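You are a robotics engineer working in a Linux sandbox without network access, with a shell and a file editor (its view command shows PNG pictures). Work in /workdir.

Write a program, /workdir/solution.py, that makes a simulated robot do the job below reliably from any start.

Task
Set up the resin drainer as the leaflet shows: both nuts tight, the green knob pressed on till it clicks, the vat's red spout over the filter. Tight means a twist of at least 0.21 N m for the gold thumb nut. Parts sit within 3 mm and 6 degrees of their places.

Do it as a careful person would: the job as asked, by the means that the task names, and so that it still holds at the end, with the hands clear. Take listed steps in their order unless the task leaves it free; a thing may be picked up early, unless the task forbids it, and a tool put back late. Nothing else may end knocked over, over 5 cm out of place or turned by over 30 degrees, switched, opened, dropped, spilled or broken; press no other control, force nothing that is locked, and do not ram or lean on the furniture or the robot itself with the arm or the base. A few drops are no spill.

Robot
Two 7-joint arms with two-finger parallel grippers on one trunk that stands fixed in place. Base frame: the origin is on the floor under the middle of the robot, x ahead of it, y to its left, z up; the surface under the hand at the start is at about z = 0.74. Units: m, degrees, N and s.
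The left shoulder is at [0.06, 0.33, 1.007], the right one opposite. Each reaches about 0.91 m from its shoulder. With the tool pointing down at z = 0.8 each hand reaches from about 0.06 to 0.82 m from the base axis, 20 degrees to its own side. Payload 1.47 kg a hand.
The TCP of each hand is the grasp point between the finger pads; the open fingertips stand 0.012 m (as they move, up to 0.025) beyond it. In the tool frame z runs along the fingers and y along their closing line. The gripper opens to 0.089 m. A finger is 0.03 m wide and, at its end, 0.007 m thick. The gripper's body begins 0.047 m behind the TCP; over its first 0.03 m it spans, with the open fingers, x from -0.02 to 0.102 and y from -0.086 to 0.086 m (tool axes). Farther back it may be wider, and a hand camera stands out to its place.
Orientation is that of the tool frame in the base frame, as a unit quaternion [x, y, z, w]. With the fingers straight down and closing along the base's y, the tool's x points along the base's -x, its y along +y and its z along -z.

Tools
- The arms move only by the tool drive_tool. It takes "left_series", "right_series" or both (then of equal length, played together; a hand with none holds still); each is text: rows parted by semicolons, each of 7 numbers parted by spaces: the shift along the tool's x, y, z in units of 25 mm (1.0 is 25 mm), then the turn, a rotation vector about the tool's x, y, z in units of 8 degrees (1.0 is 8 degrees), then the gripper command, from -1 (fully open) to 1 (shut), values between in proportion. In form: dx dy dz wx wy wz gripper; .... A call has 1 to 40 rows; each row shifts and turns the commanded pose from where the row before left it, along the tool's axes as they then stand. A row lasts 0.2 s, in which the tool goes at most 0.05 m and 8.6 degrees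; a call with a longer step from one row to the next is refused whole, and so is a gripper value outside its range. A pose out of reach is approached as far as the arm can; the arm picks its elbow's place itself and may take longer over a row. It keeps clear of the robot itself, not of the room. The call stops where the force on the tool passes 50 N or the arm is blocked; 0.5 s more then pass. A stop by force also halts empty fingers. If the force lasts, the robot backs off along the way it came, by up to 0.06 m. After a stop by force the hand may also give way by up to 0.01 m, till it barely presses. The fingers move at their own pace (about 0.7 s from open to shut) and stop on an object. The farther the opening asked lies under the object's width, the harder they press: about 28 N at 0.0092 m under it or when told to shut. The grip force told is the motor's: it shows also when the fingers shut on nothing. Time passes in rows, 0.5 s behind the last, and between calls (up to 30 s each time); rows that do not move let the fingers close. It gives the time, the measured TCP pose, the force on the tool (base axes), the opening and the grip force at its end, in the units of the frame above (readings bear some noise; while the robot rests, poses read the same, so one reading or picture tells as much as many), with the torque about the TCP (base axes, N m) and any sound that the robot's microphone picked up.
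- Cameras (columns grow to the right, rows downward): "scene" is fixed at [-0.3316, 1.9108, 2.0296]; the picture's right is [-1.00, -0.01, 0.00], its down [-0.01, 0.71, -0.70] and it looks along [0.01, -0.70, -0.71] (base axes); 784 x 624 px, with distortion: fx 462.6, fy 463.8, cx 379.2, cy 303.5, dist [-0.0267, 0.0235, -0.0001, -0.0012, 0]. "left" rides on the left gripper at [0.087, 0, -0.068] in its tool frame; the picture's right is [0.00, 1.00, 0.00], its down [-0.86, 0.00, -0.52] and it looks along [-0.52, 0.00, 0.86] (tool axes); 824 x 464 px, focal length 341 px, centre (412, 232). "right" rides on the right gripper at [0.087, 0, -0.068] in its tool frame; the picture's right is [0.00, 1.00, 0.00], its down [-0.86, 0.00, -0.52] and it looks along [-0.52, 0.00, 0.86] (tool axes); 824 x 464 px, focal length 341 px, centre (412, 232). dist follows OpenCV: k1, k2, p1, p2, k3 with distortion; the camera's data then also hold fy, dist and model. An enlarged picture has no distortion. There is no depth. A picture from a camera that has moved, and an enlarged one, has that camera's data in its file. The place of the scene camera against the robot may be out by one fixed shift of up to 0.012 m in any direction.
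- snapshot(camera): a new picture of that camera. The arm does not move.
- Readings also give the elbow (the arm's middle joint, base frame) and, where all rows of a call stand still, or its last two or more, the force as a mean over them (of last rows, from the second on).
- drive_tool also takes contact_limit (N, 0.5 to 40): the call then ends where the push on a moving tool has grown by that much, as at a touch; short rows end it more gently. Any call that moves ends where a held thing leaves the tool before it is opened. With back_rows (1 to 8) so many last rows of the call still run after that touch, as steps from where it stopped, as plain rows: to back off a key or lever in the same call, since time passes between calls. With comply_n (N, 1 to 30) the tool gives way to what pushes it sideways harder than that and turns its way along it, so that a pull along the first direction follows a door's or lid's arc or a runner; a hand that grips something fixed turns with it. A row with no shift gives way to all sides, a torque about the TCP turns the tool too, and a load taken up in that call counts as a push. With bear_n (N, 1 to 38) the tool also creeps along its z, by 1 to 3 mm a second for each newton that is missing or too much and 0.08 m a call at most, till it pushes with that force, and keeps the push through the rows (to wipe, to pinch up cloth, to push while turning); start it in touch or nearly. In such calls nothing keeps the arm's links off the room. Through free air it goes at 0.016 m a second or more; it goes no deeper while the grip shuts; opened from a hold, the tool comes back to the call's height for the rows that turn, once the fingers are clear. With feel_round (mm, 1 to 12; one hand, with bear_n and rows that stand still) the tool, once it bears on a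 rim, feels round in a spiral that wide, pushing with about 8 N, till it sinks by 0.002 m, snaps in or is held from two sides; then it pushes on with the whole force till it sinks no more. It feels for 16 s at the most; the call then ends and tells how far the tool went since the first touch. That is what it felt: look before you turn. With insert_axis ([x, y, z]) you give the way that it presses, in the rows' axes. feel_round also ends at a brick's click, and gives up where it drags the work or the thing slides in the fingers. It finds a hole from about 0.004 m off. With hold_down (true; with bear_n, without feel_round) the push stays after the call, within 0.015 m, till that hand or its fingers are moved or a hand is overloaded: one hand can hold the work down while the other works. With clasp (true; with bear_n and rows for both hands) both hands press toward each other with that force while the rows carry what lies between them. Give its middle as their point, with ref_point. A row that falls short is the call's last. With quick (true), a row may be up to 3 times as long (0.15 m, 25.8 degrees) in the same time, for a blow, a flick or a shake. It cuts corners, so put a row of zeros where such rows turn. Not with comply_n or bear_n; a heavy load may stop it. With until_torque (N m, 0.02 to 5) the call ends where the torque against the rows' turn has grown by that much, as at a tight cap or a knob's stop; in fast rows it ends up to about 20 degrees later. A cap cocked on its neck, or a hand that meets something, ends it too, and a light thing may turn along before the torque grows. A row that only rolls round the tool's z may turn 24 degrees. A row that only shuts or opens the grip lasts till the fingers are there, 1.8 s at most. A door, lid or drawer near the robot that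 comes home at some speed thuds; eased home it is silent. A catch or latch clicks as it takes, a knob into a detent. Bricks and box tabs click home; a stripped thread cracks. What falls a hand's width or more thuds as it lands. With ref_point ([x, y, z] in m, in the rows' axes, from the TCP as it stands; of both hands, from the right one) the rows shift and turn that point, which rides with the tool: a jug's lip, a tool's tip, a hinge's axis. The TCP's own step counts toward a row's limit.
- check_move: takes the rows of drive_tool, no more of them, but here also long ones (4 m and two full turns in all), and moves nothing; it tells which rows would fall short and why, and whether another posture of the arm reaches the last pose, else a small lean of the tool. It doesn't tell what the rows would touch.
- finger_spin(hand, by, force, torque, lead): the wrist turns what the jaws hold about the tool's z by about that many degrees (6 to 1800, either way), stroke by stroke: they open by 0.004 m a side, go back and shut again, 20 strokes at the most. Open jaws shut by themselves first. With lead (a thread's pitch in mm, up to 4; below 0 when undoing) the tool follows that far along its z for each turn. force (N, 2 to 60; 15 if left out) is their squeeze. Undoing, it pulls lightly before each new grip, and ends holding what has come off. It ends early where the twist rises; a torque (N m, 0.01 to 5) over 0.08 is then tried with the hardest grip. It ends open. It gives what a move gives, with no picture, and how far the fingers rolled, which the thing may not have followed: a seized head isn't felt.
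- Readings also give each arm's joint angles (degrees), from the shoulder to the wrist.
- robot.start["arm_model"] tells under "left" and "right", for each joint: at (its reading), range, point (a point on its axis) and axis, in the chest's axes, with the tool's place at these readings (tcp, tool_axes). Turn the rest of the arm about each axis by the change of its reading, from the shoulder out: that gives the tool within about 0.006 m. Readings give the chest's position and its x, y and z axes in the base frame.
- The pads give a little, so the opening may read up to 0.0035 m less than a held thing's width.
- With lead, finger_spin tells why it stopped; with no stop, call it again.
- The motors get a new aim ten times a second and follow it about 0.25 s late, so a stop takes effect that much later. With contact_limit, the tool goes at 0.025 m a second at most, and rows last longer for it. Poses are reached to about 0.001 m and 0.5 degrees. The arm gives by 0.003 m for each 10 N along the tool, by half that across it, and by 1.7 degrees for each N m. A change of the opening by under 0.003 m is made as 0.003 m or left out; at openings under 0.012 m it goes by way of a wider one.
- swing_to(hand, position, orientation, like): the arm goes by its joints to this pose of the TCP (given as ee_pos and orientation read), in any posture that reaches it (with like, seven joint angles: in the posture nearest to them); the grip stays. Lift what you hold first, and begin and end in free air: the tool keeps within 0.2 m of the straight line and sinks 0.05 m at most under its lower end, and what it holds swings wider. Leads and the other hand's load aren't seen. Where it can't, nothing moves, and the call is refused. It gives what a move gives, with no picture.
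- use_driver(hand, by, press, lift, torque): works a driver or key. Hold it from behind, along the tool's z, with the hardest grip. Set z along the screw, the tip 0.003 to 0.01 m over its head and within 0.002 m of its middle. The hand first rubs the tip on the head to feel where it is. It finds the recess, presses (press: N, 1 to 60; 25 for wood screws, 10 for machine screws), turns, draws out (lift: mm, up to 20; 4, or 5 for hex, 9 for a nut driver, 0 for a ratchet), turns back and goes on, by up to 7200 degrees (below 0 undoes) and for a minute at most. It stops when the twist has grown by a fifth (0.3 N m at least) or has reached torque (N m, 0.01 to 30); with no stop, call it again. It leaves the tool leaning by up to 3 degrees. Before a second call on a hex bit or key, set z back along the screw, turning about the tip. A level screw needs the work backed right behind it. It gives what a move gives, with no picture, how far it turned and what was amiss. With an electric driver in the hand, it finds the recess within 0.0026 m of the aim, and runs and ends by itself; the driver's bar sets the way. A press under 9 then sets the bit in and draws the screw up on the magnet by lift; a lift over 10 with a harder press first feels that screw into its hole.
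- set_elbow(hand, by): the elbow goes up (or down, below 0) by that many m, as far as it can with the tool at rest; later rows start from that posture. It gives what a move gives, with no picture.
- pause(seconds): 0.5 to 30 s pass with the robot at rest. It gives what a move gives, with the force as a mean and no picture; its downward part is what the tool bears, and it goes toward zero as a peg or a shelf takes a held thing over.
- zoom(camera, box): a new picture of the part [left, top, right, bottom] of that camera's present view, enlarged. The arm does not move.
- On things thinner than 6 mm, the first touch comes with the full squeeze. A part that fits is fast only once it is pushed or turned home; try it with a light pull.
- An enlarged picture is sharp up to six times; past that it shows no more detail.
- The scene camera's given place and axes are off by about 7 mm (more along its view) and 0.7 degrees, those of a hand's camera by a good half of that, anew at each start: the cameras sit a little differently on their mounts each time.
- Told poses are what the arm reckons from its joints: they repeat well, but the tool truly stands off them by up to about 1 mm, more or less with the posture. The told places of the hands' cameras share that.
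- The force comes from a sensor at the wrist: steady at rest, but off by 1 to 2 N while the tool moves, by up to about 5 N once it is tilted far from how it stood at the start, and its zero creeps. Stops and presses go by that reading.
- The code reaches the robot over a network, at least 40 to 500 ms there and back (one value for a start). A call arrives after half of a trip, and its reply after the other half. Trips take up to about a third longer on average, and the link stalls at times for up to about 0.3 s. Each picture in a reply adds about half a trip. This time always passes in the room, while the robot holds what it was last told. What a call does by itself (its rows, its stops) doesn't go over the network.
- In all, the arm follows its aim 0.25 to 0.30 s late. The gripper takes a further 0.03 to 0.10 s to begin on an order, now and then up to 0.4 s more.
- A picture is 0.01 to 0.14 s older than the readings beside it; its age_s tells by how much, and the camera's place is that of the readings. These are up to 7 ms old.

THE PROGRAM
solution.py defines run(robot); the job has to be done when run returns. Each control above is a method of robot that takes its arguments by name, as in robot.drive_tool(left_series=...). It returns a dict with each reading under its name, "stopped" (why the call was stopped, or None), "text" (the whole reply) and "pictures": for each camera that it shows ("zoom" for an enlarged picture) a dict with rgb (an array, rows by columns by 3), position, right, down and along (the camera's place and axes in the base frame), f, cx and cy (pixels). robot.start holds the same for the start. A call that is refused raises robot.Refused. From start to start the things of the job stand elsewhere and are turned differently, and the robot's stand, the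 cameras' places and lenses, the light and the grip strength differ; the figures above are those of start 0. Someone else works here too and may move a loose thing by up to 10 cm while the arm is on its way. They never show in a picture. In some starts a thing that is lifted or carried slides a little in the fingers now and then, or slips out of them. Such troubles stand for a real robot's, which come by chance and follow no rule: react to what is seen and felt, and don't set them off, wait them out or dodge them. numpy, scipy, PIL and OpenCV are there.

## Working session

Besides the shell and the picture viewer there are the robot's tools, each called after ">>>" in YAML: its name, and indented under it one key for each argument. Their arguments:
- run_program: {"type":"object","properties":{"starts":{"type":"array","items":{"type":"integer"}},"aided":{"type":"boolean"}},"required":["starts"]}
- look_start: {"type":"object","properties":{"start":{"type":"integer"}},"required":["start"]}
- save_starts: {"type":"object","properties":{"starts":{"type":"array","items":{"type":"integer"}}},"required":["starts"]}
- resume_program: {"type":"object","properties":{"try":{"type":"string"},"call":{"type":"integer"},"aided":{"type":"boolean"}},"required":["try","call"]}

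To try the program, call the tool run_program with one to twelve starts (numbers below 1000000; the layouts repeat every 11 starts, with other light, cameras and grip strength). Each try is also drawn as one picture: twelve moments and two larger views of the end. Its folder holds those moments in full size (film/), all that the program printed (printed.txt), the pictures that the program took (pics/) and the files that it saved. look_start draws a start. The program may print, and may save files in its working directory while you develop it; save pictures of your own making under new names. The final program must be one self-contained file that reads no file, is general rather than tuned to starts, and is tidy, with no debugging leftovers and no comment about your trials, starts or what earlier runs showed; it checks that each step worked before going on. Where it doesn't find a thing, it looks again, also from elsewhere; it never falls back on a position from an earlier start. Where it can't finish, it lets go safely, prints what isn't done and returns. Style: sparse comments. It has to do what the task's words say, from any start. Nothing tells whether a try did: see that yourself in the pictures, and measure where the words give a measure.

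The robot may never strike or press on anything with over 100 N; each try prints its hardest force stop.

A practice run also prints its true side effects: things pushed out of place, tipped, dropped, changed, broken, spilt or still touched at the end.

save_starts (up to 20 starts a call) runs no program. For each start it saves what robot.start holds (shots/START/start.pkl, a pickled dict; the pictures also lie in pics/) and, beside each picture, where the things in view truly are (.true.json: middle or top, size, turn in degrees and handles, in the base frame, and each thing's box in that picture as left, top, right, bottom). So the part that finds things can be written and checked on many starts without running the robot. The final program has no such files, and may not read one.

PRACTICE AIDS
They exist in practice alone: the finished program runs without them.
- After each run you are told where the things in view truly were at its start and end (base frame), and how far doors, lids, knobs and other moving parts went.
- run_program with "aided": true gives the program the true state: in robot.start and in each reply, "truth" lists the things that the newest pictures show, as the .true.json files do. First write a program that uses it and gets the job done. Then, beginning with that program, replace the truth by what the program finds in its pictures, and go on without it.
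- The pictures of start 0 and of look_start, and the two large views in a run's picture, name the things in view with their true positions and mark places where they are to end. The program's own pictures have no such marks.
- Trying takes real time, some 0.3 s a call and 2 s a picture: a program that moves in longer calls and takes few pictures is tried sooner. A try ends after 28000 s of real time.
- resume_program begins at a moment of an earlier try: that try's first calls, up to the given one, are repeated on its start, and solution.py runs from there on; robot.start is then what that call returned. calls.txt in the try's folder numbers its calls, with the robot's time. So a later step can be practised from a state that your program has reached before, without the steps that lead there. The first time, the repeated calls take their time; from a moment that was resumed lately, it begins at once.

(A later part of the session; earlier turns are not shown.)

```bash
cd /workdir && cat src/l_worker.py
```

```text
# ---------------------------------------------------------------- looking, taking and putting

SURVEY = (("left", (0.44, 0.36, 1.10), (0,), -15), ("right", (0.40, -0.25, 1.10), (0,), -15),
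          ("right", (0.60, -0.38, 1.10), (90, -90), -25), ("right", (0.74, -0.17, 1.11), (180,), -35),
          ("right", (0.36, -0.33, 1.12), (120, 150, 180, 210, 240), 0), ("left", (0.60, 0.10, 1.10), (90, -90), -25),
          ("left", (0.77, 0.30, 1.10), (180,), -38))
# The cradle goes down with one end higher, so that its holes find their studs one at a time.
TIPPED = mm(-92) @ rot_y(-1.7) @ mm(92)
SQUEEZE = {"roll": 0.009, "post": 0.0105}
# These are held by a rim that is too short for the pads to square.
RIMMED = ("funnel", "filter")


class Hold:
    """A part in a hand, and where it came from.

    Its pose in the tool frame is kept as first gripped, as gripped since it last slid, and as last seen.
    caution: how clearly a picture has to show a slide."""

    def __init__(self, name, hand, grip, pose, opening, origin, carrier):
        self.name, self.hand, self.grip, self.caution = name, hand, grip, 1.0
        self.first = self.gripped = self.pose = pose
        self.opening, self.origin, self.carrier = opening, origin, carrier
        self.down = unit(-(origin @ inverse(pose))[2, :3] * [1, 0, 1])
        self.tries, self.met, self.doubted, self.unsure = 0, [], False, False

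    def pinches(self, pose):
        """Whether the pads would still touch the part at this pose in the tool frame."""
        pads = np.mgrid[-0.015:0.015:7j, -1:1:2j, -0.04:0:9j, 0:0:1j].reshape(4, -1).T
        pads = pads * [1, self.opening / 2, 1, 1] + [0, 0, fingertip(self.opening), 0]
        return Obstacle(part(self.name).solids, pose).gaps(pads[None])[0] < 0.002


class Worker:
    def __init__(self, robot):
        self.rig, self.world, self.held = Rig(robot), World(), None
        self.tactics, self.sweeps, self.vain = Tactics(self.rig, self.world), 0, {}

    def travel(self, hand, joints, opening=None, park=True):
        rig = self.rig
        if park:
            self.park(other(hand))
        if opening is not None and opening < rig.asked[hand]:
            rig.jaws(hand, opening)
        load = skin_balls(self.held.name, self.held.pose) if self.held and self.held.hand == hand else None
        route = Planner(rig, hand, self.world.room(), self.world.poses).route(joints, rig.opening(hand), load)
        if route is None:
            if rig.tool(hand)[2, 3] < BENCH + 0.15:
                rig.drive(hand, shift(0, 0, 0.06) @ rig.tool(hand), speed=0.05, contact_limit=6)
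            raise Trouble(f"there is no free route for the {hand} arm")
        for posture in route:
            try:
                rig.swing(hand, posture)
            finally:
                self.feel()
        if opening is not None and opening > rig.asked[hand]:
            rig.jaws(hand, opening)

    def park(self, hand):
        parked = self.tactics.parked.get(hand)
        if parked is not None and np.abs(self.rig.joints(hand) - parked)[:6].max() > 8:
            parked[6] = np.clip(self.rig.joints(hand)[6], parked[6] - 20, parked[6] + 20).clip(-150, 150)
            self.travel(hand, parked, park=False)

    def sweep(self):
        """Pictures of the whole bench from above, from other places each time."""
        views, rng = [], np.random.default_rng(self.sweeps)
        spread, self.sweeps = min(self.sweeps, 1), self.sweeps + 1
        for hand, place, yaws, pitch in SURVEY:
            place = place + spread * rng.uniform(-0.07, 0.05, 3) * [1, 1, 0]
            yaws = np.add(yaws, spread * rng.uniform(-35, 35))
            way = self.tactics.planner(hand).way(shift(*place) @ hand_down(yaws, pitch), Stroke(), Stroke())
            if way:
                attempt(self.travel, hand, way.joints, WIDEST)
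                views.append(self.rig.snapshot(hand))
        return views

    def survey(self):
        first = [self.rig.view(hand, self.rig.state["pictures"][hand]) for hand in HANDS]
        self.world.survey(first + self.sweep())
        self.tactics.choose_parking()

    def views_round(self, point, distance):
        """Pictures of a place from three sides."""
        views = []
        for _ in range(3):
            way = self.tactics.viewpoint(point, [view.camera[:3, 3] for view in views], distance)
            if way:
                attempt(self.travel, way.hand, way.joints, WIDEST)
                views.append(self.rig.snapshot(way.hand))
        return views

    def search(self, name):
        """Look for a missing thing round where it was, then everywhere, and look closely at what is found."""
        world, last, views = self.world, self.world.lost[name], []
        enough = max(0.6, 0.82 - 0.06 * self.vain.get(name, 0))
        for near in [None] if last is None else [middle(name, last), None]:
            if near is None:
                views += self.sweep()
            else:
                views += self.views_round(np.array([*near[:2], (near[2] + BENCH) / 2]), 0.33)
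            if "base" in world.poses and world.refit("base", views) == 0:
                world.follow("base", views, keep=True)
            if views and world.find(name, views, near, 0.4, anyhow=True):
                spot = middle(name, world.poses[name])
                world.lose(name, world.poses[name])
                close = self.views_round(spot, 0.23 + part(name).mesh.radius / 2)
                if world.find(name, close if len(close) > 2 else close + views, spot, enough, anyhow=True):
                    return
                views, world.lost[name] = views + close, last
        self.vain[name] = self.vain.get(name, 0) + 1
        raise Trouble(f"the {kind(name)} is nowhere to be seen")

    def picture(self, hand, close=None, felt=0.0):
        """A picture, and an enlarged one round close if that is given, with the held part fitted in them."""
        views = [self.rig.snapshot(hand)]
        if close is not None:
            views.append(self.rig.zoom(hand, close, 0.045))
        if self.held:
            self.fit_held(views, felt)
            for view in views:
                view.screens.append((part(self.held.name).mesh, view.tool @ self.held.pose))
        return views

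    def fit_held(self, views, felt=0.0):
        """Follow the part in the fingers, where it may have slid or turned. felt: how much too early it touched."""
        held, others, tool = self.held, self.world.bodies(), views[0].tool
        pads, known = tool @ shift(0, 0, 0.012), {views[0]: edge_mask(views[0], others)}
        skew = 3 if held.name in RIMMED and lean(held.origin) > 10 else 1
        snug, loose = (0.7, 0.3, 0.25, 0.4, 1.0, 0.4), (3, 0.5, 3, skew, 6, skew / 2)
        mesh = squashed_roll(round(1000 * self.rig.opening(held.hand) + 0.5)) if held.name == "roll" else None

        def fitted(pose, slack=snug, seen=views[:1]):
            return fit(Guess(held.name, tool @ pose, slack, pads, mesh), seen, others)

        down = unit(-tool[2, :3] * [1, 0, 1])
        ways = [down] if down @ held.down > 0.98 else [down, unit(down + held.down), held.down]
        lower = [shift(*way * drop) @ held.pose for way in ways for drop in np.arange(0.003, 0.048, 0.0025)]
        stays = max(fitted(pose).evidence(known) for pose in (held.pose, held.gripped))
        changes = [(1.0, fitted(pose, (0.8, 0.2, 0.8, 0.2, 0.7, 0.2))) for pose in lower if held.pinches(pose)]
        changes += [(1.8, fitted(held.pose, (2, 0.6, 2, 0.2, 0.4, 0.2)))]
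        changes += [(3.5 if turn else 1.8, fitted(mm(z=12) @ rot_y(turn) @ mm(z=-12) @ held.pose, loose))
                    for turn in (0, 15, -15, 30, -30)]
        changes += [(0.0, fitted(shift(*down * felt) @ held.pose))] if felt > 0.005 else []
        changes = [(doubt, guess) for doubt, guess in changes if guess.support() > 0.4 + 0.1 * doubt]
        merits = [guess.evidence(known) - held.caution * doubt * (7 + 0.08 * abs(stays)) for doubt, guess in changes]
        if max(merits, default=stays) > stays:
            held.gripped = inverse(tool) @ changes[np.argmax(merits)][1].pose
        held.pose, held.down = inverse(tool) @ fitted(held.gripped, seen=views).pose, down

    def look(self, hand, *names, around=False, close=None, shaded=False):
        """Bring the named things up to date, and with around also check the others that are in view.

        shaded: they lie in the hand's shadow, where a poor fit alone does not tell that they have moved."""
        world, views = self.world, self.picture(hand, close)
        changed = []
        for name in dict.fromkeys([*names, *(world.poses if around else ())]):
            if name not in world.poses or name == "leaflet":
                continue
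            away = np.linalg.norm(middle(name, world.poses[name]) - views[0].tool[:3, 3]) - part(name).mesh.radius
            support = world.refit(name, views) if name in names or away < 0.15 and name not in world.placed else None
            if not support and world.gone(name, views):
                doubt = 2
            elif name in names and name not in world.placed and support is not None:
                doubt = 2 if not (support or shaded) else 1 if support < 0.55 else 0
            else:
                doubt = 0
            if doubt and name in world.placed:
                world.lose(name, world.poses[name])
                changed.append(name)
            elif doubt and world.follow(name, views, keep=doubt < 2):
                changed.append(name)
            elif not doubt and name in names and world.turn_round(name, views):
                changed.append(name)
        if changed:
            raise Moved(f"the {kind(changed[0])} is not where it was")
        return views

    def feel(self):
        """Check that the held part is still between the fingers."""
        held = self.held
        if held and self.rig.opening(held.hand) < (held.opening + self.rig.asked[held.hand]) / 2:
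            self.abandon()
            raise Moved(f"the {kind(held.name)} has slipped out of the fingers")

    def abandon(self):
        """Open the jaws and rise clear of a part that will have to be looked for."""
        held, rig, pose = self.held, self.rig, self.here()
        low, high = span(held.name, pose)
        self.world.drop(held.name, shift(0, 0, BENCH - low) @ pose)
        self.held = None
        rig.jaws(held.hand, held.grip.wide)
        tool = rig.tool(held.hand)
        rig.drive(held.hand, shift(0, 0, high + 0.05 - tool[2, 3]) @ tool, speed=0.06, contact_limit=8)

    def reach(self, name, way):
        """Bring the open fingers round a part, aiming anew from each picture."""
        rig, world, hand = self.rig, self.world, way.hand
        offset = inverse(world.poses[name]) @ way.pose
        self.travel(hand, way.joints, way.come.opening)
        start = rig.tool(hand)
        try:
            for share in (0.4, 0.0):
                self.look(hand, name, around=share > 0)
                goal = way.come.poses(world.poses[name] @ offset, share)
                if rig.drive(hand, goal, speed=0.025, contact_limit=6)["stopped"]:
                    world.follow(name, self.picture(hand))
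                    raise Trouble(f"the fingers met something on their way to the {kind(name)}")
            self.look(hand, name, shaded=True)
            if apart(rig.tool(hand), world.poses[name] @ offset) > 0.0018:
                rig.drive(hand, world.poses[name] @ offset, speed=0.02, contact_limit=6)
            if apart(rig.tool(hand), world.poses[name] @ offset) > 0.005:
                raise Trouble(f"the hand does not get to the {kind(name)}")
        except Trouble:
            rig.drive(hand, start, contact_limit=15)
            raise
        return start

    def shove(self, name, way):
        rig, world = self.rig, self.world
        self.travel(way.hand, way.joints, 0.0)
        self.look(way.hand, name)
        if not rig.drive(way.hand, way.pose, speed=0.025, contact_limit=4)["stopped"]:
            rig.drive(way.hand, way.go.poses(way.pose, 1), speed=0.02, contact_limit=5)
        world.move(name, shift(*0.9 * (rig.tool(way.hand) - way.pose)[:2, 3], 0) @ world.poses[name])
        rig.drive(way.hand, way.pose, way.come.poses(way.pose, 1), speed=0.025, contact_limit=8)

    def pick(self, name, way):
        rig, world, hand, grip = self.rig, self.world, way.hand, way.grip
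        start = self.reach(name, way)
        rig.jaws(hand, max(0.0, grip.width - SQUEEZE.get(kind(name), 0.015)))
        if not (-0.007 if name == "roll" else -0.004) < rig.opening(hand) - grip.width < 0.003:
            rig.jaws(hand, grip.wide)
            rig.drive(hand, start, contact_limit=15)
            world.follow(name, self.picture(hand))
            raise Trouble(f"the fingers did not close properly on the {kind(name)}")
        tool, carrier, unsure = rig.tool(hand), world.on.get(name), world.unsure.get(name)
        origin = world.take(name)
        in_hand = inverse(tool) @ origin
        self.held = Hold(name, hand, grip, centred(name, in_hand, grip), rig.opening(hand), origin, carrier)
        self.held.unsure, lifted = unsure, way.go.poses(tool, 1) @ self.held.pose
        self.carry(lifted, speed=0.04)
        self.picture(hand)
        if self.height(lifted) < -0.008:
            self.carry(shift(0, 0, -self.height(lifted)) @ self.here(), speed=0.04, contact_limit=8)

    def here(self):
        return self.rig.tool(self.held.hand) @ self.held.pose

    def height(self, goal):
        """How far the held part is above a goal."""
        return self.here()[2, 3] - goal[2, 3]

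    def carry(self, *goals, **options):
        """Move the held part straight through the poses."""
        if np.linalg.norm(turn_between(self.here(), goals[0])) > np.radians(14):
            raise Moved(f"the {kind(self.held.name)} has turned in the fingers")
        stopped = self.rig.drive(self.held.hand, *(goals @ inverse(self.held.pose)), **options)["stopped"]
        self.feel()
        return stopped

    def lower(self, goal, depth, limit=4):
        """Down past the rim and on till the part rests. Tells how far above the goal it is then."""
        if not (depth and self.carry(shift(0, 0, depth - 0.005) @ goal, speed=0.008, contact_limit=limit)):
            if self.height(goal) < 0.016 or not self.carry(shift(0, 0, 0.006) @ goal, speed=0.02, contact_limit=limit):
                self.carry(shift(0, 0, -0.03) @ goal, speed=0.012, contact_limit=limit)
        return self.height(goal)

    def hover(self, goals, depth):
        """Bring the held part over one of the goals. Tells the way and which goal it is."""
        held = self.held
        way = self.tactics.put(self.tactics.planner(held.hand), held.name, held.pose, held.grip, goals, depth)
        if not way:
            raise Trouble(f"the {kind(held.name)} can't be put there as it is held")
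        self.travel(held.hand, way.joints)
        return way

    def release(self, way):
        held, rig = self.held, self.rig
        self.world.poses[held.name] = self.here()
        self.held = None
        rig.jaws(held.hand, held.grip.loose)
        rig.drive(held.hand, way.go.poses(rig.tool(held.hand), 1), speed=0.06)

    def set_down(self, goals, depth=0.0):
        """Put the held part on the bench, or back into the block."""
        held, world = self.held, self.world
        way = self.hover(goals, depth)
        goal = goals[way.index]
        self.look(held.hand, around=True)
        stopped = self.carry(shift(0, 0, depth + 0.005) @ goal, speed=0.025, contact_limit=4)
        if not stopped or self.height(goal) < depth + 0.008:
            self.lower(goal, depth)
        if self.height(goal) > 0.005:
            self.picture(held.hand, felt=self.height(goal))
        height = self.height(goal)
        if height > 0.005:
            if not depth and any(abs(height - earlier) < 0.004 for earlier in held.met):
                return self.abandon()
            held.met.append(height)
            self.tactics.blocked.append(middle(held.name, goal)[:2])
            self.carry(shift(0, 0, depth + HOVER) @ self.here(), speed=0.04)
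            raise Trouble(f"the {kind(held.name)} met something as it was set down")
        self.release(way)
        world.poses[held.name] = goal if depth else shift(0, 0, BENCH - span(held.name, goal)[0]) @ goal
        world.on[held.name], world.unsure[held.name] = "block" if depth else None, held.unsure
        if held.doubted or 10 < lean(goal) < 170:
            world.drop(held.name, world.poses[held.name])
        else:
            self.look(held.hand, held.name)

    def put_away(self):
        """Free the hand after a mishap."""
        held, near = self.held, self.rig.tool(self.held.hand)[:3, 3]
        options = [(alike(held.name, held.origin), SEATS[held.name].depth)] * (held.carrier == "block" and not held.met)
        options += [(mm(z=gap) @ self.tactics.resting(held.name, spot, rest), 0.0) for gap in (0, 4, 8)
                    for rest in stable_rests(held.name) for spot in self.tactics.spots(held.name, near)]
        for goals, depth in options:
            if self.tactics.put(self.tactics.planner(held.hand), held.name, held.pose, held.grip, goals, depth):
                return self.set_down(goals, depth)
        raise Trouble(f"there is no place to set the {kind(held.name)} down")

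    def insert(self):
        """Put the held part into its seat, and let go only once it is all the way in."""
        held, world, misses = self.held, self.world, []
        name, hand = held.name, held.hand
        depth = SEATS[name].depth - THREAD * (kind(name) == "nut")
        held.tries += 1
        way = self.hover(alike(name, world.entry(name)), depth)
        for caution in (1, 0.2, 5, 1, 0.2, 1):
            if caution > 1 and alike_within(name, held.first, held.gripped, 0.012):
                held.pose = held.gripped = held.first
            held.caution = caution
            goal = self.aim(way.index, depth) @ (TIPPED if name == "cradle" else np.eye(4))
            inside = self.feel_in(goal, depth, misses)
            # Only a nut that is upside down slips over the thread.
            upside_down = inside and kind(name) == "nut" and self.height(goal) < 0.001 - THREAD
            if upside_down:
                resting = shift(0, 0, -self.height(world.seat(name))) @ flipped(name, self.here())
                held.pose = held.gripped = inverse(self.rig.tool(hand)) @ resting
            elif inside:
                break
            self.carry(shift(0, 0, depth + HOVER - self.height(goal)) @ self.here(), speed=0.03)
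            if upside_down:
                held.tries, held.unsure = 2, False
                raise Trouble("the nut is upside down")
        else:
            held.tries, held.doubted = 2, True
            for below in {"post1", "post2"} if name == "cradle" else {SEATS[name].parent} - {"base"}:
                world.lose(below, world.poses[below])
            raise Trouble(f"the {kind(name)} does not go into its place")
        if name in ("cradle", "vat"):
            self.carry(self.here() @ (mm(0, -7) if name == "vat" else inverse(TIPPED)), speed=0.008, contact_limit=2.5)
        self.release(way)
        world.poses[name] = world.entry(name) if kind(name) == "nut" else alike(name, world.seat(name))[way.index]
        world.placed.add(name)
        world.on[name] = SEATS[name].parent
        self.confirm(hand, name)

    def aim(self, index, depth):
        """Come down to just over the seat, picture by picture. Tells the pose to lower the part to."""
        held, world = self.held, self.world
        name, under = held.name, world.under(held.name)

        def goal():
            return alike(name, world.entry(name))[index]

        def close():
            return None if name in ("cradle", "vat") else goal()[:3, 3] + Z * depth

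        self.look(held.hand, *under, around=True, close=close() if kind(name) in ("roll", "knob", "nut") else None)
        for _ in range(3):
            stopped = self.carry(shift(0, 0, depth + 0.007) @ goal(), speed=0.025, contact_limit=4)
            views = self.picture(held.hand, close(), felt=(self.height(goal()) - depth) * bool(stopped))
            for below in under[-2:] if name == "cradle" else under[-1:]:
                world.refit(below, views, (0.7, 0.7, 0, 0, 0, 0.1))
            if np.linalg.norm((self.here() - goal())[:2, 3]) < 0.003:
                break
            self.carry(shift(0, 0, depth + HOVER) @ goal(), speed=0.04)
        return goal()

    def feel_in(self, goal, depth, misses):
        """Touch down at one likely place after another till the part goes in. Tells whether it did."""
        held, height, leeway = self.held, depth, np.clip(depth / 4, 0.003, 0.009)
        for _ in range(7):
            tried = [(tool @ held.pose - goal)[:3, 3] for tool in misses]
            aim = shift(*next_try([at[:2] for at in tried if abs(at[2] - height) < 0.003]), 0) @ goal
            clear = max(self.height(goal), height + 0.002)
            self.carry(shift(0, 0, clear - self.height(goal)) @ self.here(), shift(0, 0, clear) @ aim,
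                       speed=0.02, contact_limit=6)
            height = self.lower(aim, min(depth, clear))
            if 0.002 < height < 0.6 * depth:
                height = self.lower(aim, 0, 9)
            if height < leeway:
                self.picture(held.hand)
                off = inverse(goal) @ self.here()
                return -0.028 < off[2, 3] < leeway + 0.001 and np.linalg.norm(off[:2, 3]) < 0.008 and lean(off) < 8
            misses.append(self.rig.tool(held.hand))
        return False

    def confirm(self, hand, name):
        """See that a part which was let go sits where it belongs."""
        world = self.world
        views = self.look(hand, *world.under(name), around=True)
        support = world.refit(name, views, (2, 2, 2, 1.5, 1.5, 2)) or 0
        if support < (0.75 if kind(name) == "post" else 0.5) or not world.sits(name):
            world.drop(name, world.poses[name])
            raise Moved(f"the {kind(name)} is not seen to sit right")


def next_try(misses):
    """The likeliest place of a seat's mouth, round where it is seen, given the places where it is not."""
    spots = np.mgrid[-20:21, -20:21].reshape(2, -1).T * 0.00025
    odds = 1 / (1 + (spots ** 2).sum(1) / 0.0025 ** 2) ** 2
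    for miss in misses:
        odds *= 1 - 0.9 * np.exp(-((spots - miss) ** 2).sum(1) / 0.00085 ** 2)
    return spots[odds.argmax()]


def centred(name, in_hand, grip):
    """The part's pose in the tool frame once the pads have squared and centred it."""
    pads = np.array([0, 0, fingertip(grip.width) - 0.012])
    if name in RIMMED:
        on_axis = apply(inverse(in_hand), pads[None]) * Z
        return shift(0, -apply(in_hand, on_axis)[0, 1], 0) @ in_hand
    ideal = inverse(alike(name, np.eye(4)) @ grip.pose)
    ideal = ideal[np.argmax([np.trace(pose[:3, :3].T @ in_hand[:3, :3]) for pose in ideal])]
    x, _, z = apply(in_hand @ inverse(ideal), pads[None])[0]
    about_y = np.degrees(turn_between(np.eye(4), in_hand @ inverse(ideal))[1])
    return shift(x, 0, z) @ rot_y(about_y) @ shift(*-pads) @ inverse(grip.pose)
```

```bash
cd /workdir && cat src/m_job.py src/k_tactics.py
```

```text
# ---------------------------------------------------------------- the job

TIGHT = 0.25
# What has to be fastened, and what can't be taken out any more once it is.
FASTENED = {"knob": ("knob", "roll", "spindle"), "nut1": ORDER, "nut2": ORDER}


class Job(Worker):
    """fast: what has clicked or is tight. stranded: parts for whose sake the drainer is being taken apart."""

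    def __init__(self, robot):
        super().__init__(robot)
        self.fast, self.stranded, self.checked = set(), set(), {}

    def done(self, name):
        return name in self.world.placed and (name in self.fast or name not in FASTENED)

    def next_part(self):
        """Within a step, the parts are all put in place before any is fastened."""
        for step in STEPS:
            undone = [name for name in step if not self.done(name)]
            if undone:
                return min(undone, key=lambda name: name in self.world.placed)

    def fetch(self, transfer, fixed=()):
        """Clear the way for a transfer, or if it is clear take the part. Tells whether it is in the hand."""
        name, pick = transfer.name, transfer.pick
        if transfer.blockers:
            blocker = min(transfer.blockers, key=ORDER.index)
            self.tactics.blocked.append(middle(blocker, self.world.poses[blocker])[:2])
            self.set_aside(blocker, (*fixed, name))
            return False
        self.fast.discard(name)
        penalty = 0.5
        try:
            self.pick(name, pick)
        except Trouble as trouble:
            penalty += 2 * (not isinstance(trouble, Moved))
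            raise
        finally:
            self.tactics.shunned[kind(name), pick.hand, pick.grip] += penalty
        return True

    def set_aside(self, name, fixed=(), transfer=None):
        transfer = transfer or self.tactics.to_spot(name, fixed)
        if not transfer:
            if kind(name) in self.world.fallen:
                self.make_room(name, fixed)
            self.world.drop(name, self.world.poses[name])
            raise Trouble(f"the {kind(name)} can't be taken as it lies")
        if self.fetch(transfer, fixed):
            self.stranded.discard(name)
            self.set_down(alike(name, transfer.goal))

    def make_room(self, name, fixed):
        """For a part that can't be gripped: push it, or clear what is beside it, or undo the last step."""
        world, tactics = self.world, self.tactics
        pose, shoves = world.poses[name], tactics.shoves(name)
        near = set(tactics.planner("left").touching(name, pose, 0.035))
        beside = near & set(world.loose()) - set(fixed)
        penned = "base" in near and (not shoves or span(name, pose)[0] > BENCH + 0.01)
        captive = {known for fast in self.fast for known in FASTENED[fast]}
        built = [known for known in ORDER[::-1] if known in world.placed and known not in captive]
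        unbuilt = {known: at for known, at in world.poses.items() if known not in built}

        def freeing(poses):
            return next((way for way in shoves[:10] if tactics.reachable(
                name, {**poses, name: shift(*0.85 * way.go.world) @ pose}, world.loose())), None)

        way = freeing(world.poses)
        if beside and not way:
            self.set_aside(min(beside, key=ORDER.index), (*fixed, name))
        elif built and not way and name in unbuilt and (penned or tactics.reachable(name, unbuilt, world.loose())):
            self.stranded.add(name)
            self.set_aside(built[0], (*fixed, name))
        elif shoves:
            self.shove(name, way or freeing(unbuilt) or shoves[0])

    def boxed_in(self, name):
        """A later part that could not be taken any more once this one is in place."""
        world, tactics = self.world, self.tactics
        others = [later for later in world.loose() if later != name]
        for later in others:
            if apart(self.checked.get(later, np.eye(4)), world.poses[later]) > 0.01:
                if tactics.reachable(later, *tactics.future(later)):
                    self.checked[later] = world.poses[later]
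                elif (not tactics.reachable(later, {**world.poses, name: world.seat(name)}, others)
                      and tactics.reachable(later, world.poses, world.loose())):
                    return later

    def install(self, name):
        world, tactics = self.world, self.tactics
        twin = kind(name) + "2"
        if twin != name and twin in world.loose():
            first = tactics.to_seat(name)
            world.swap(name, twin)
            if cheapest([first, tactics.to_seat(name)]) is first:
                world.swap(name, twin)
        early = self.boxed_in(name)
        if early:
            return self.set_aside(early)
        vague = world.askew.get(name) or kind(name) in STEADY and lean(world.poses[name]) > 10
        direct = None if vague else tactics.to_seat(name)
        if not direct or direct.cost > 6:
            staged = tactics.to_spot(name, limit=direct.cost - 3 if direct else np.inf)
            if staged or not direct:
                return self.set_aside(name, (), staged)
        if self.fetch(direct):
            self.rig.heard = ""
            self.insert()

    def press_knob(self):
        rig, world = self.rig, self.world
        way = self.tactics.press(world.poses["knob"] @ mm(z=19))
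        if not way:
            raise Trouble("the knob can't be pressed from any side")
        offset = inverse(world.poses["knob"]) @ way.pose
        self.travel(way.hand, way.joints, 0.0)
        self.look(way.hand, "base", "roll", "knob")
        goal = world.poses["knob"] @ offset
        rig.drive(way.hand, shift(0, 0, 0.005) @ goal, contact_limit=5)
        for force in (16, 26, 34, 40):
            rig.drive(way.hand, shift(0, 0, -0.03) @ goal, speed=0.008, contact_limit=force)
            if rig.clicked():
                self.fast.add("knob")
                break
        rig.drive(way.hand, way.go.poses(goal, 1), speed=0.06)
        if "knob" not in self.fast:
            raise Trouble("the knob has not clicked")
        self.confirm(way.hand, "knob")

    def screw(self, name):
        """Run a nut down stroke by stroke, then tighten it while reading the twist."""
        rig, world = self.rig, self.world
        way, sweep = self.tactics.wrench(name)
        if not way:
            raise Trouble("the nut can't be turned from any side")
        hand, grip = way.hand, way.grip
        world.poses[name] = shift(*world.poses[name][:3, 3])
        way.pose = shift(*(world.poses[name] - world.seat(name))[:3, 3]) @ way.pose
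        offset = inverse(world.poses[name]) @ way.pose
        self.reach(name, way)
        try:
            turned = 0.0
            while turned < 4000:
                nut, rest = world.poses[name], world.seat(name)[2, 3]
                rig.drive(hand, nut @ offset, speed=0.02)
                rig.jaws(hand, grip.width - 0.015)
                if abs(rig.opening(hand) - grip.width) > 0.003:
                    world.drop(name, nut)
                    raise Trouble("the fingers did not close properly on the nut")
                sink = min(LEAD * sweep / 360, max(0.0, nut[2, 3] - rest))
                went, firm = rig.circle(hand, nut[:3, 3], -sweep, -sink, until_torque=0.12)
                rig.jaws(hand, grip.loose)
                if firm:
                    more, twist_now = self.tighten(hand, grip, nut[:3, 3], sweep + went)
                    went += more
                    if twist_now >= TIGHT:
                        self.fast.add(name)
                        break
                turned -= went
                world.poses[name] = shift(0, 0, sink * went / sweep) @ nut
                if rig.circle(hand, nut[:3, 3], -went, 0.0, until_torque=0.3)[1]:
                    raise Trouble("the open fingers met something as they turned back")
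                self.look(hand, "cradle", name)
            else:
                raise Trouble("the nut does not get tight")
        finally:
            rig.jaws(hand, grip.loose)
            rig.drive(hand, way.go.poses(rig.tool(hand), 1), speed=0.06)
        world.poses[name] = world.seat(name)
        self.confirm(hand, name)

    def tighten(self, hand, grip, centre, room):
        """Turn on in small steps. Tells the turn, and the twist: what the reading falls by as the jaws open."""
        rig, went = self.rig, 0.0
        zero = reading = rig.twist_about(hand, centre)
        rig.jaws(hand, grip.width - 0.015)
        while reading - zero < TIGHT + 0.035 and room + went > 2 and went > -60:
            stride = 7 if went and reading - zero < 0.1 else 3
            went += rig.circle(hand, centre, -min(room + went, stride), 0.0, step=2)[0]
            reading = rig.twist_about(hand, centre)
        rig.jaws(hand, grip.loose)
        return went, reading - rig.twist_about(hand, centre)

    def step(self):
        """Do the next thing that needs doing."""
        world, name = self.world, self.next_part()
        if self.held and self.held.name == name and self.held.tries < 2 and set(world.under(name)) <= set(world.poses):
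            self.insert()
        elif self.held:
            self.put_away()
        elif world.lost:
            self.search(min(world.lost, key=["base", "block", *ORDER].index))
        elif self.stranded:
            self.set_aside(min(self.stranded))
        elif name not in world.placed:
            self.install(name)
        elif name == "knob":
            self.press_knob()
        else:
            self.screw(name)

    def assemble(self):
        """Go on till all is done, or one part has taken too many tries. Tells whether all is done."""
        effort = collections.Counter()
        while name := self.next_part():
            if effort[name] > 12:
                return False
            try:
                self.step()
                effort[name] += 0.3
            except Trouble as trouble:
                print(f"{trouble}; trying again")
                effort[name] += 0.5 if isinstance(trouble, Moved) else 1
        return True

    def inspect(self):
        """Look the finished drainer over from three sides for parts that have left their places."""
        world = self.world
        views = self.views_round(middle("funnel", world.poses["funnel"]), 0.38)
        for name in ORDER:
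            if name in world.placed and world.gone(name, views):
                print(f"the {kind(name)} is not seen in its place; looking for it")
                world.lose(name, world.poses[name])

    def work(self):
        self.survey()
        if self.assemble():
            self.inspect()
            self.assemble()

    def let_go(self):
        """The last resort: lower the held part till it rests on something, and open the jaws."""
        drop = span(self.held.name, self.here())[0] - BENCH + 0.03
        self.carry(shift(0, 0, -drop) @ self.here(), speed=0.025, contact_limit=4)
        self.abandon()

    def finish(self):
        """Let go of whatever is held and bring the hands clear."""
        for action in (self.put_away, self.put_away, self.put_away, self.let_go):
            if self.held:
                attempt(action)
        for hand in HANDS:
            attempt(self.park, hand)


def run(robot):
    job = Job(robot)
    for stage in (job.work, job.finish):
        try:
            stage()
        except Exception as error:
            print(f"Can't go on: {error!r}")
    missing = [name for name in ORDER if not job.done(name)]
    print("Not done: " + ", ".join(missing) if missing else "The drainer is set up.")
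# ---------------------------------------------------------------- which hand, which grip, by way of where

STEPS = (("cap", "scraper"), ("bottle", "spindle"), ("funnel", "roll"), ("filter", "knob"), ("post1", "post2"),
         ("cradle",), ("nut1", "nut2"), ("vat",))
ORDER = [name for step in STEPS for name in step]
HOVER, HOLE = 0.04, 0.028
YAWS = np.arange(0, 360, 15.0)


class Transfer:
    """One hand takes a part by one grip and brings it to a goal."""

    def __init__(self, name, pick, put, goal, cost):
        self.name, self.pick, self.put, self.goal, self.cost = name, pick, put, goal, cost
        self.blockers = pick.blockers | put.blockers


def cheapest(options):
    return min((option for option in options if option), key=lambda option: option.cost, default=None)


class Tactics:
    def __init__(self, rig, world):
        self.rig, self.world, self.parked, self.blocked = rig, world, {}, []
        self.shunned = collections.Counter()

    def planner(self, hand, poses=None):
        poses = self.world.poses if poses is None else poses
        return Planner(self.rig, hand, self.world.room(), poses, self.parked.get(other(hand)))

    def choose_parking(self):
        for hand, side in zip(HANDS, (1, -1)):
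            poses = np.concatenate([shift(x, side * y, 1.16) @ hand_down(YAWS) for x, y in ((0.27, 0.4), (0.33, 0.34))])
            way = self.planner(hand).way(poses, Stroke(), Stroke(), travel=0.2, costs=np.repeat([0, 0.6], len(YAWS)))
            self.parked[hand] = way.joints if way else self.rig.joints(hand)

    def pick(self, planner, name, pose, grip, movable=()):
        load, touched = skin_balls(name, inverse(grip.pose)), planner.touching(name, pose, 0.002)
        sunk = SEATS[name].depth if SEATS[name].parent in touched else HOLE if "block" in touched else 0.01
        lift, way = Stroke(Z * (sunk + HOVER), 0, grip.width, load), None
        for come in (Stroke(back=0.07, opening=grip.wide, around=grip),
                     Stroke(Z * 0.065, 0.015, grip.wide, around=grip, cost=0.3)):
            if not way or way.cost > 1.5:
                way = cheapest([way, planner.way(alike(name, pose) @ grip.pose, come, lift, name, touched, movable)])
        if way:
            way.grip = grip
            way.cost += grip.cost + self.shunned[kind(name), planner.hand, grip]
        return way

    def put(self, planner, name, in_hand, grip, goals, depth, movable=()):
        come, way = Stroke(Z * (depth + HOVER), 0, grip.width, skin_balls(name, in_hand)), None
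        touched = planner.touching(name, goals[0], 0.004) if depth else []
        for go in (Stroke(back=0.06, opening=grip.loose, around=grip),
                   Stroke(Z * 0.055, 0.005, grip.loose, around=grip, cost=0.3)):
            if not way or way.cost > 1.5:
                way = cheapest([way, planner.way(goals @ inverse(in_hand), come, go, name, touched, movable)])
        return way

    def transfer(self, name, poses, goals, depth, movable, picks=None, limit=np.inf):
        """The cheapest transfer of a part, among things that stand at poses, to one of the goals."""
        picks, best = {} if picks is None else picks, None
        rest = {known: pose for known, pose in poses.items() if known != name}
        planners = {hand: (self.planner(hand, poses), self.planner(hand, rest)) for hand in HANDS}
        for grip in sorted(part(name).grips, key=lambda grip: grip.cost):
            for hand, (before, after) in planners.items():
                if grip.cost + 0.4 > limit:
                    return best
                if (hand, grip) not in picks:
                    picks[hand, grip] = self.pick(before, name, poses[name], grip, movable)
                pick = picks[hand, grip]
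                if pick and pick.cost + 0.2 < limit:
                    after.now = pick.joints
                    put = self.put(after, name, inverse(grip.pose), grip, goals, depth, movable)
                    if put and pick.cost + put.cost < limit:
                        best = Transfer(name, pick, put, goals[put.index], pick.cost + put.cost)
                        limit = best.cost
        return best

    def future(self, name):
        """How things will stand when it is the part's turn, and which of them will still be loose."""
        before = [earlier for earlier in ORDER[:ORDER.index(name)] if earlier not in self.world.placed]
        poses = {**self.world.poses, **{earlier: self.world.seat(earlier) for earlier in before}}
        return poses, [loose for loose in self.world.loose() if loose not in before and loose != name]

    def to_seat(self, name, pose=None, limit=np.inf):
        poses, movable = self.future(name)
        poses[name] = poses[name] if pose is None else pose
        return self.transfer(name, poses, alike(name, self.world.seat(name)), SEATS[name].depth, movable, None, limit)

    def reachable(self, name, poses, movable):
        planners = [self.planner(hand, poses) for hand in HANDS]
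        movable = [loose for loose in movable if loose != name]
        return any(self.pick(planner, name, poses[name], grip, movable)
                   for grip in part(name).grips for planner in planners)

    def press(self, top):
        """A way to bring the tips of the shut fingers down on a point."""
        tilts = np.array(MILD)
        tips = [Grip(0, 0, tilt, beyond=15 / np.tan(np.radians(abs(tilt) or 90))).pose for tilt in tilts]
        poses = np.concatenate([shift(*top[:3, 3]) @ rot_z(YAWS) @ pose for pose in tips])
        stroke, costs = Stroke(Z * 0.04, 0.0, 0.0), np.repeat(np.abs(tilts) / 15, len(YAWS))
        return cheapest(self.planner(hand).way(poses, stroke, stroke, "knob", ["roll", "spindle"], costs=costs)
                        for hand in HANDS)

    def wrench(self, name):
        """A way to take hold of a nut, and the angle that the hand can then turn it clockwise."""
        seat, best = self.world.seat(name), (np.inf, None, 0)
        for grip in part(name).grips[:len(MILD)]:
            for hand in HANDS:
                if grip.cost + 0.8 < best[0]:
                    planner = self.planner(hand, {**self.world.poses, name: seat})
                    way, sweep = planner.sweep(shift(*seat[:3, 3]), grip, name)
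                    if way and way.cost + grip.cost + 300 / sweep < best[0]:
                        way.grip, best = grip, (way.cost + grip.cost + 300 / sweep, way, sweep)
        return best[1:]

    def shoves(self, name):
        """Ways for the shut fingers to push or rake a part that can't be gripped toward more room, best first."""
        world, pose, ways = self.world, self.world.poses[name], []
        planners, skin = [self.planner(hand) for hand in HANDS], skin_balls(name, pose)
        tips = np.array([mm(0, side) @ rot_z(turn) @ Grip(0, 0, tilt, beyond=0).pose
                         for side in (0, 7, -7) for turn in (0, 90, 180, 270) for tilt in (0, 25, -25, 45, -45)])
        aims = np.abs(tips[:, 1, 3]) * 50 + np.abs(tips[:, 1, 1]) + np.abs(tips[:, 0, 2])
        for yaw in np.degrees(np.arctan2(pose[1, 2], pose[0, 2])) + YAWS:
            ahead, lengths = shift(*middle(name, pose)) @ rot_z(yaw), np.arange(8) * 0.01
            path = carried(shift(*ahead[:3, :1] * lengths), skin).reshape(-1, 1, 4)
            gaps = np.min(list(planners[0].gaps(path, [name, "room"]).values()), axis=0).reshape(8, -1)
            ends = ahead[:2, 3] + lengths[:, None] * ahead[:2, 0]
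            free = np.cumprod(gaps.min(1) >= min(gaps[0].min(), 0) - 0.002).astype(bool)
            free &= np.minimum(ends - world.low, world.high - ends).min(1) > 0.07
            if not free[4:].any():
                continue
            x, y, z = apply(inverse(ahead), skin[:, :3]).T
            backs = x[np.abs(y) < 0.025].min() - np.arange(0.01, 0.03, 0.004)
            poses = ahead @ shift(backs, 0, max(z.min() + 0.004, -0.015))[:, None] @ tips
            for come in (Stroke(Z * 0.08, opening=0.0), Stroke(Z * 0.03, 0.05, 0.0)):
                clear = planners[0].hand_gaps(poses.reshape(-1, 4, 4), come, None, ())[name].reshape(len(backs), -1) > 0
                nearest = poses[clear.argmax(0), np.arange(len(tips))]
                for k in {np.flatnonzero(free)[-1], 4 + free[4:].argmax()}:
                    costs, push = np.where(clear.any(0), aims, np.inf) - 200 * gaps[k].mean(), ahead[:3, 0] * lengths[k]
                    ways.append(cheapest(planner.way(nearest, come, Stroke(push, opening=0.0), name, costs=costs)
                                         for planner in planners))
        return sorted(filter(None, ways), key=lambda way: way.cost)

    def spots(self, name, near):
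        """A few free places on the bench, best first."""
        world = self.world
        grid = np.mgrid[0.29:0.72:0.02, -0.44:0.45:0.02].reshape(2, -1).T
        gap = np.minimum(grid[:, 0] - world.low[0] + 0.04, grid[:, 1] - world.low[1] - 0.03)
        for known, pose in world.poses.items():
            if known != name:
                points = apply(pose, part(known).skin)
                room = np.linalg.norm(grid[:, None] - points[:, :2], axis=2) - 0.15 * (points[:, 2] - BENCH)
                gap = np.minimum(gap, room.min(1) - 0.03 * (known == "base"))
        for spot in self.blocked:
            gap = np.minimum(gap, np.linalg.norm(grid - spot, axis=1) - 0.05)
        gap -= 0.8 * part(name).mesh.radius
        score = np.minimum(gap, 0.08) - 0.1 * np.abs(grid[:, 0] - 0.42) - 0.04 * np.linalg.norm(grid - near[:2], axis=1)
        score[gap < 0.0] = -np.inf
        for _ in range(7):
            if np.isfinite(score.max()):
                spot = grid[score.argmax()]
                score[np.linalg.norm(grid - spot, axis=1) < 0.09] = -np.inf
                yield spot

    @staticmethod
    def resting(name, spot, rest):
        """The poses in which the part may lie so on that spot."""
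        poses = shift(*spot, BENCH) @ rot_z(YAWS) @ shift(*-middle(name, rest)[:2]) @ rest
        return poses if abs(rest[2, 2]) > 0.99 else np.concatenate([alike(name, pose)[::2] for pose in poses[::2]])

    def to_spot(self, name, fixed=(), limit=np.inf):
        """The cheapest transfer to a free place from which the part can go on to its seat, failing that to any."""
        world, picks, best, tried, halfway = self.world, {}, None, 0, []
        movable = [loose for loose in world.loose() if loose != name and loose not in fixed]
        for rest in stable_rests(name):
            for spot in self.spots(name, middle(name, world.poses[name])):
                first = self.transfer(name, world.poses, self.resting(name, spot, rest), 0, movable, picks, limit - 1)
                second = first and self.to_seat(name, first.goal, limit - first.cost)
                if second:
                    first.cost += second.cost
                    best, limit, tried = first, first.cost, tried + 1
                elif first:
                    first.cost += lean(rest) / 30
                    halfway.append(first)
                if tried >= 2 or (best and best.cost < 4):
                    return best
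            if best:
                return best
        return cheapest(halfway) if np.isinf(limit) else None

    def viewpoint(self, point, seen_from, distance):
        """A way to bring a camera to where it sees the point, from another side than before."""
        poses = np.concatenate([hand_down(YAWS[::2], pitch) for pitch in (10, -10, -25, -40, -55)])
        poses = shift(*point) @ poses @ shift(*-(EYE + GAZE * distance))
        eyes = apply(poses, EYE[None])[:, 0]
        rays = point + (eyes - point)[:, None] * np.linspace(0.15, 1, 16)[:, None]
        rays = np.concatenate([rays, np.full(rays.shape[:2] + (1,), 0.004)], 2)
        costs = np.where(poses[:, 2, 3] < BENCH + distance - 0.12, np.inf, 1.5 * (1 - unit(eyes - point)[:, 2]))
        for eye in seen_from:
            costs += 3 * np.maximum(0, unit(eyes - point) @ unit(eye - point) - 0.6)
        ways = []
        for hand in HANDS:
            planner = self.planner(hand)
            hidden = np.min(list(planner.gaps(rays, ["room"]).values()), axis=0, initial=1) < 0
            ways.append(planner.way(poses, Stroke(), Stroke(), costs=costs + 2 * hidden))
        return cheapest(ways)
```

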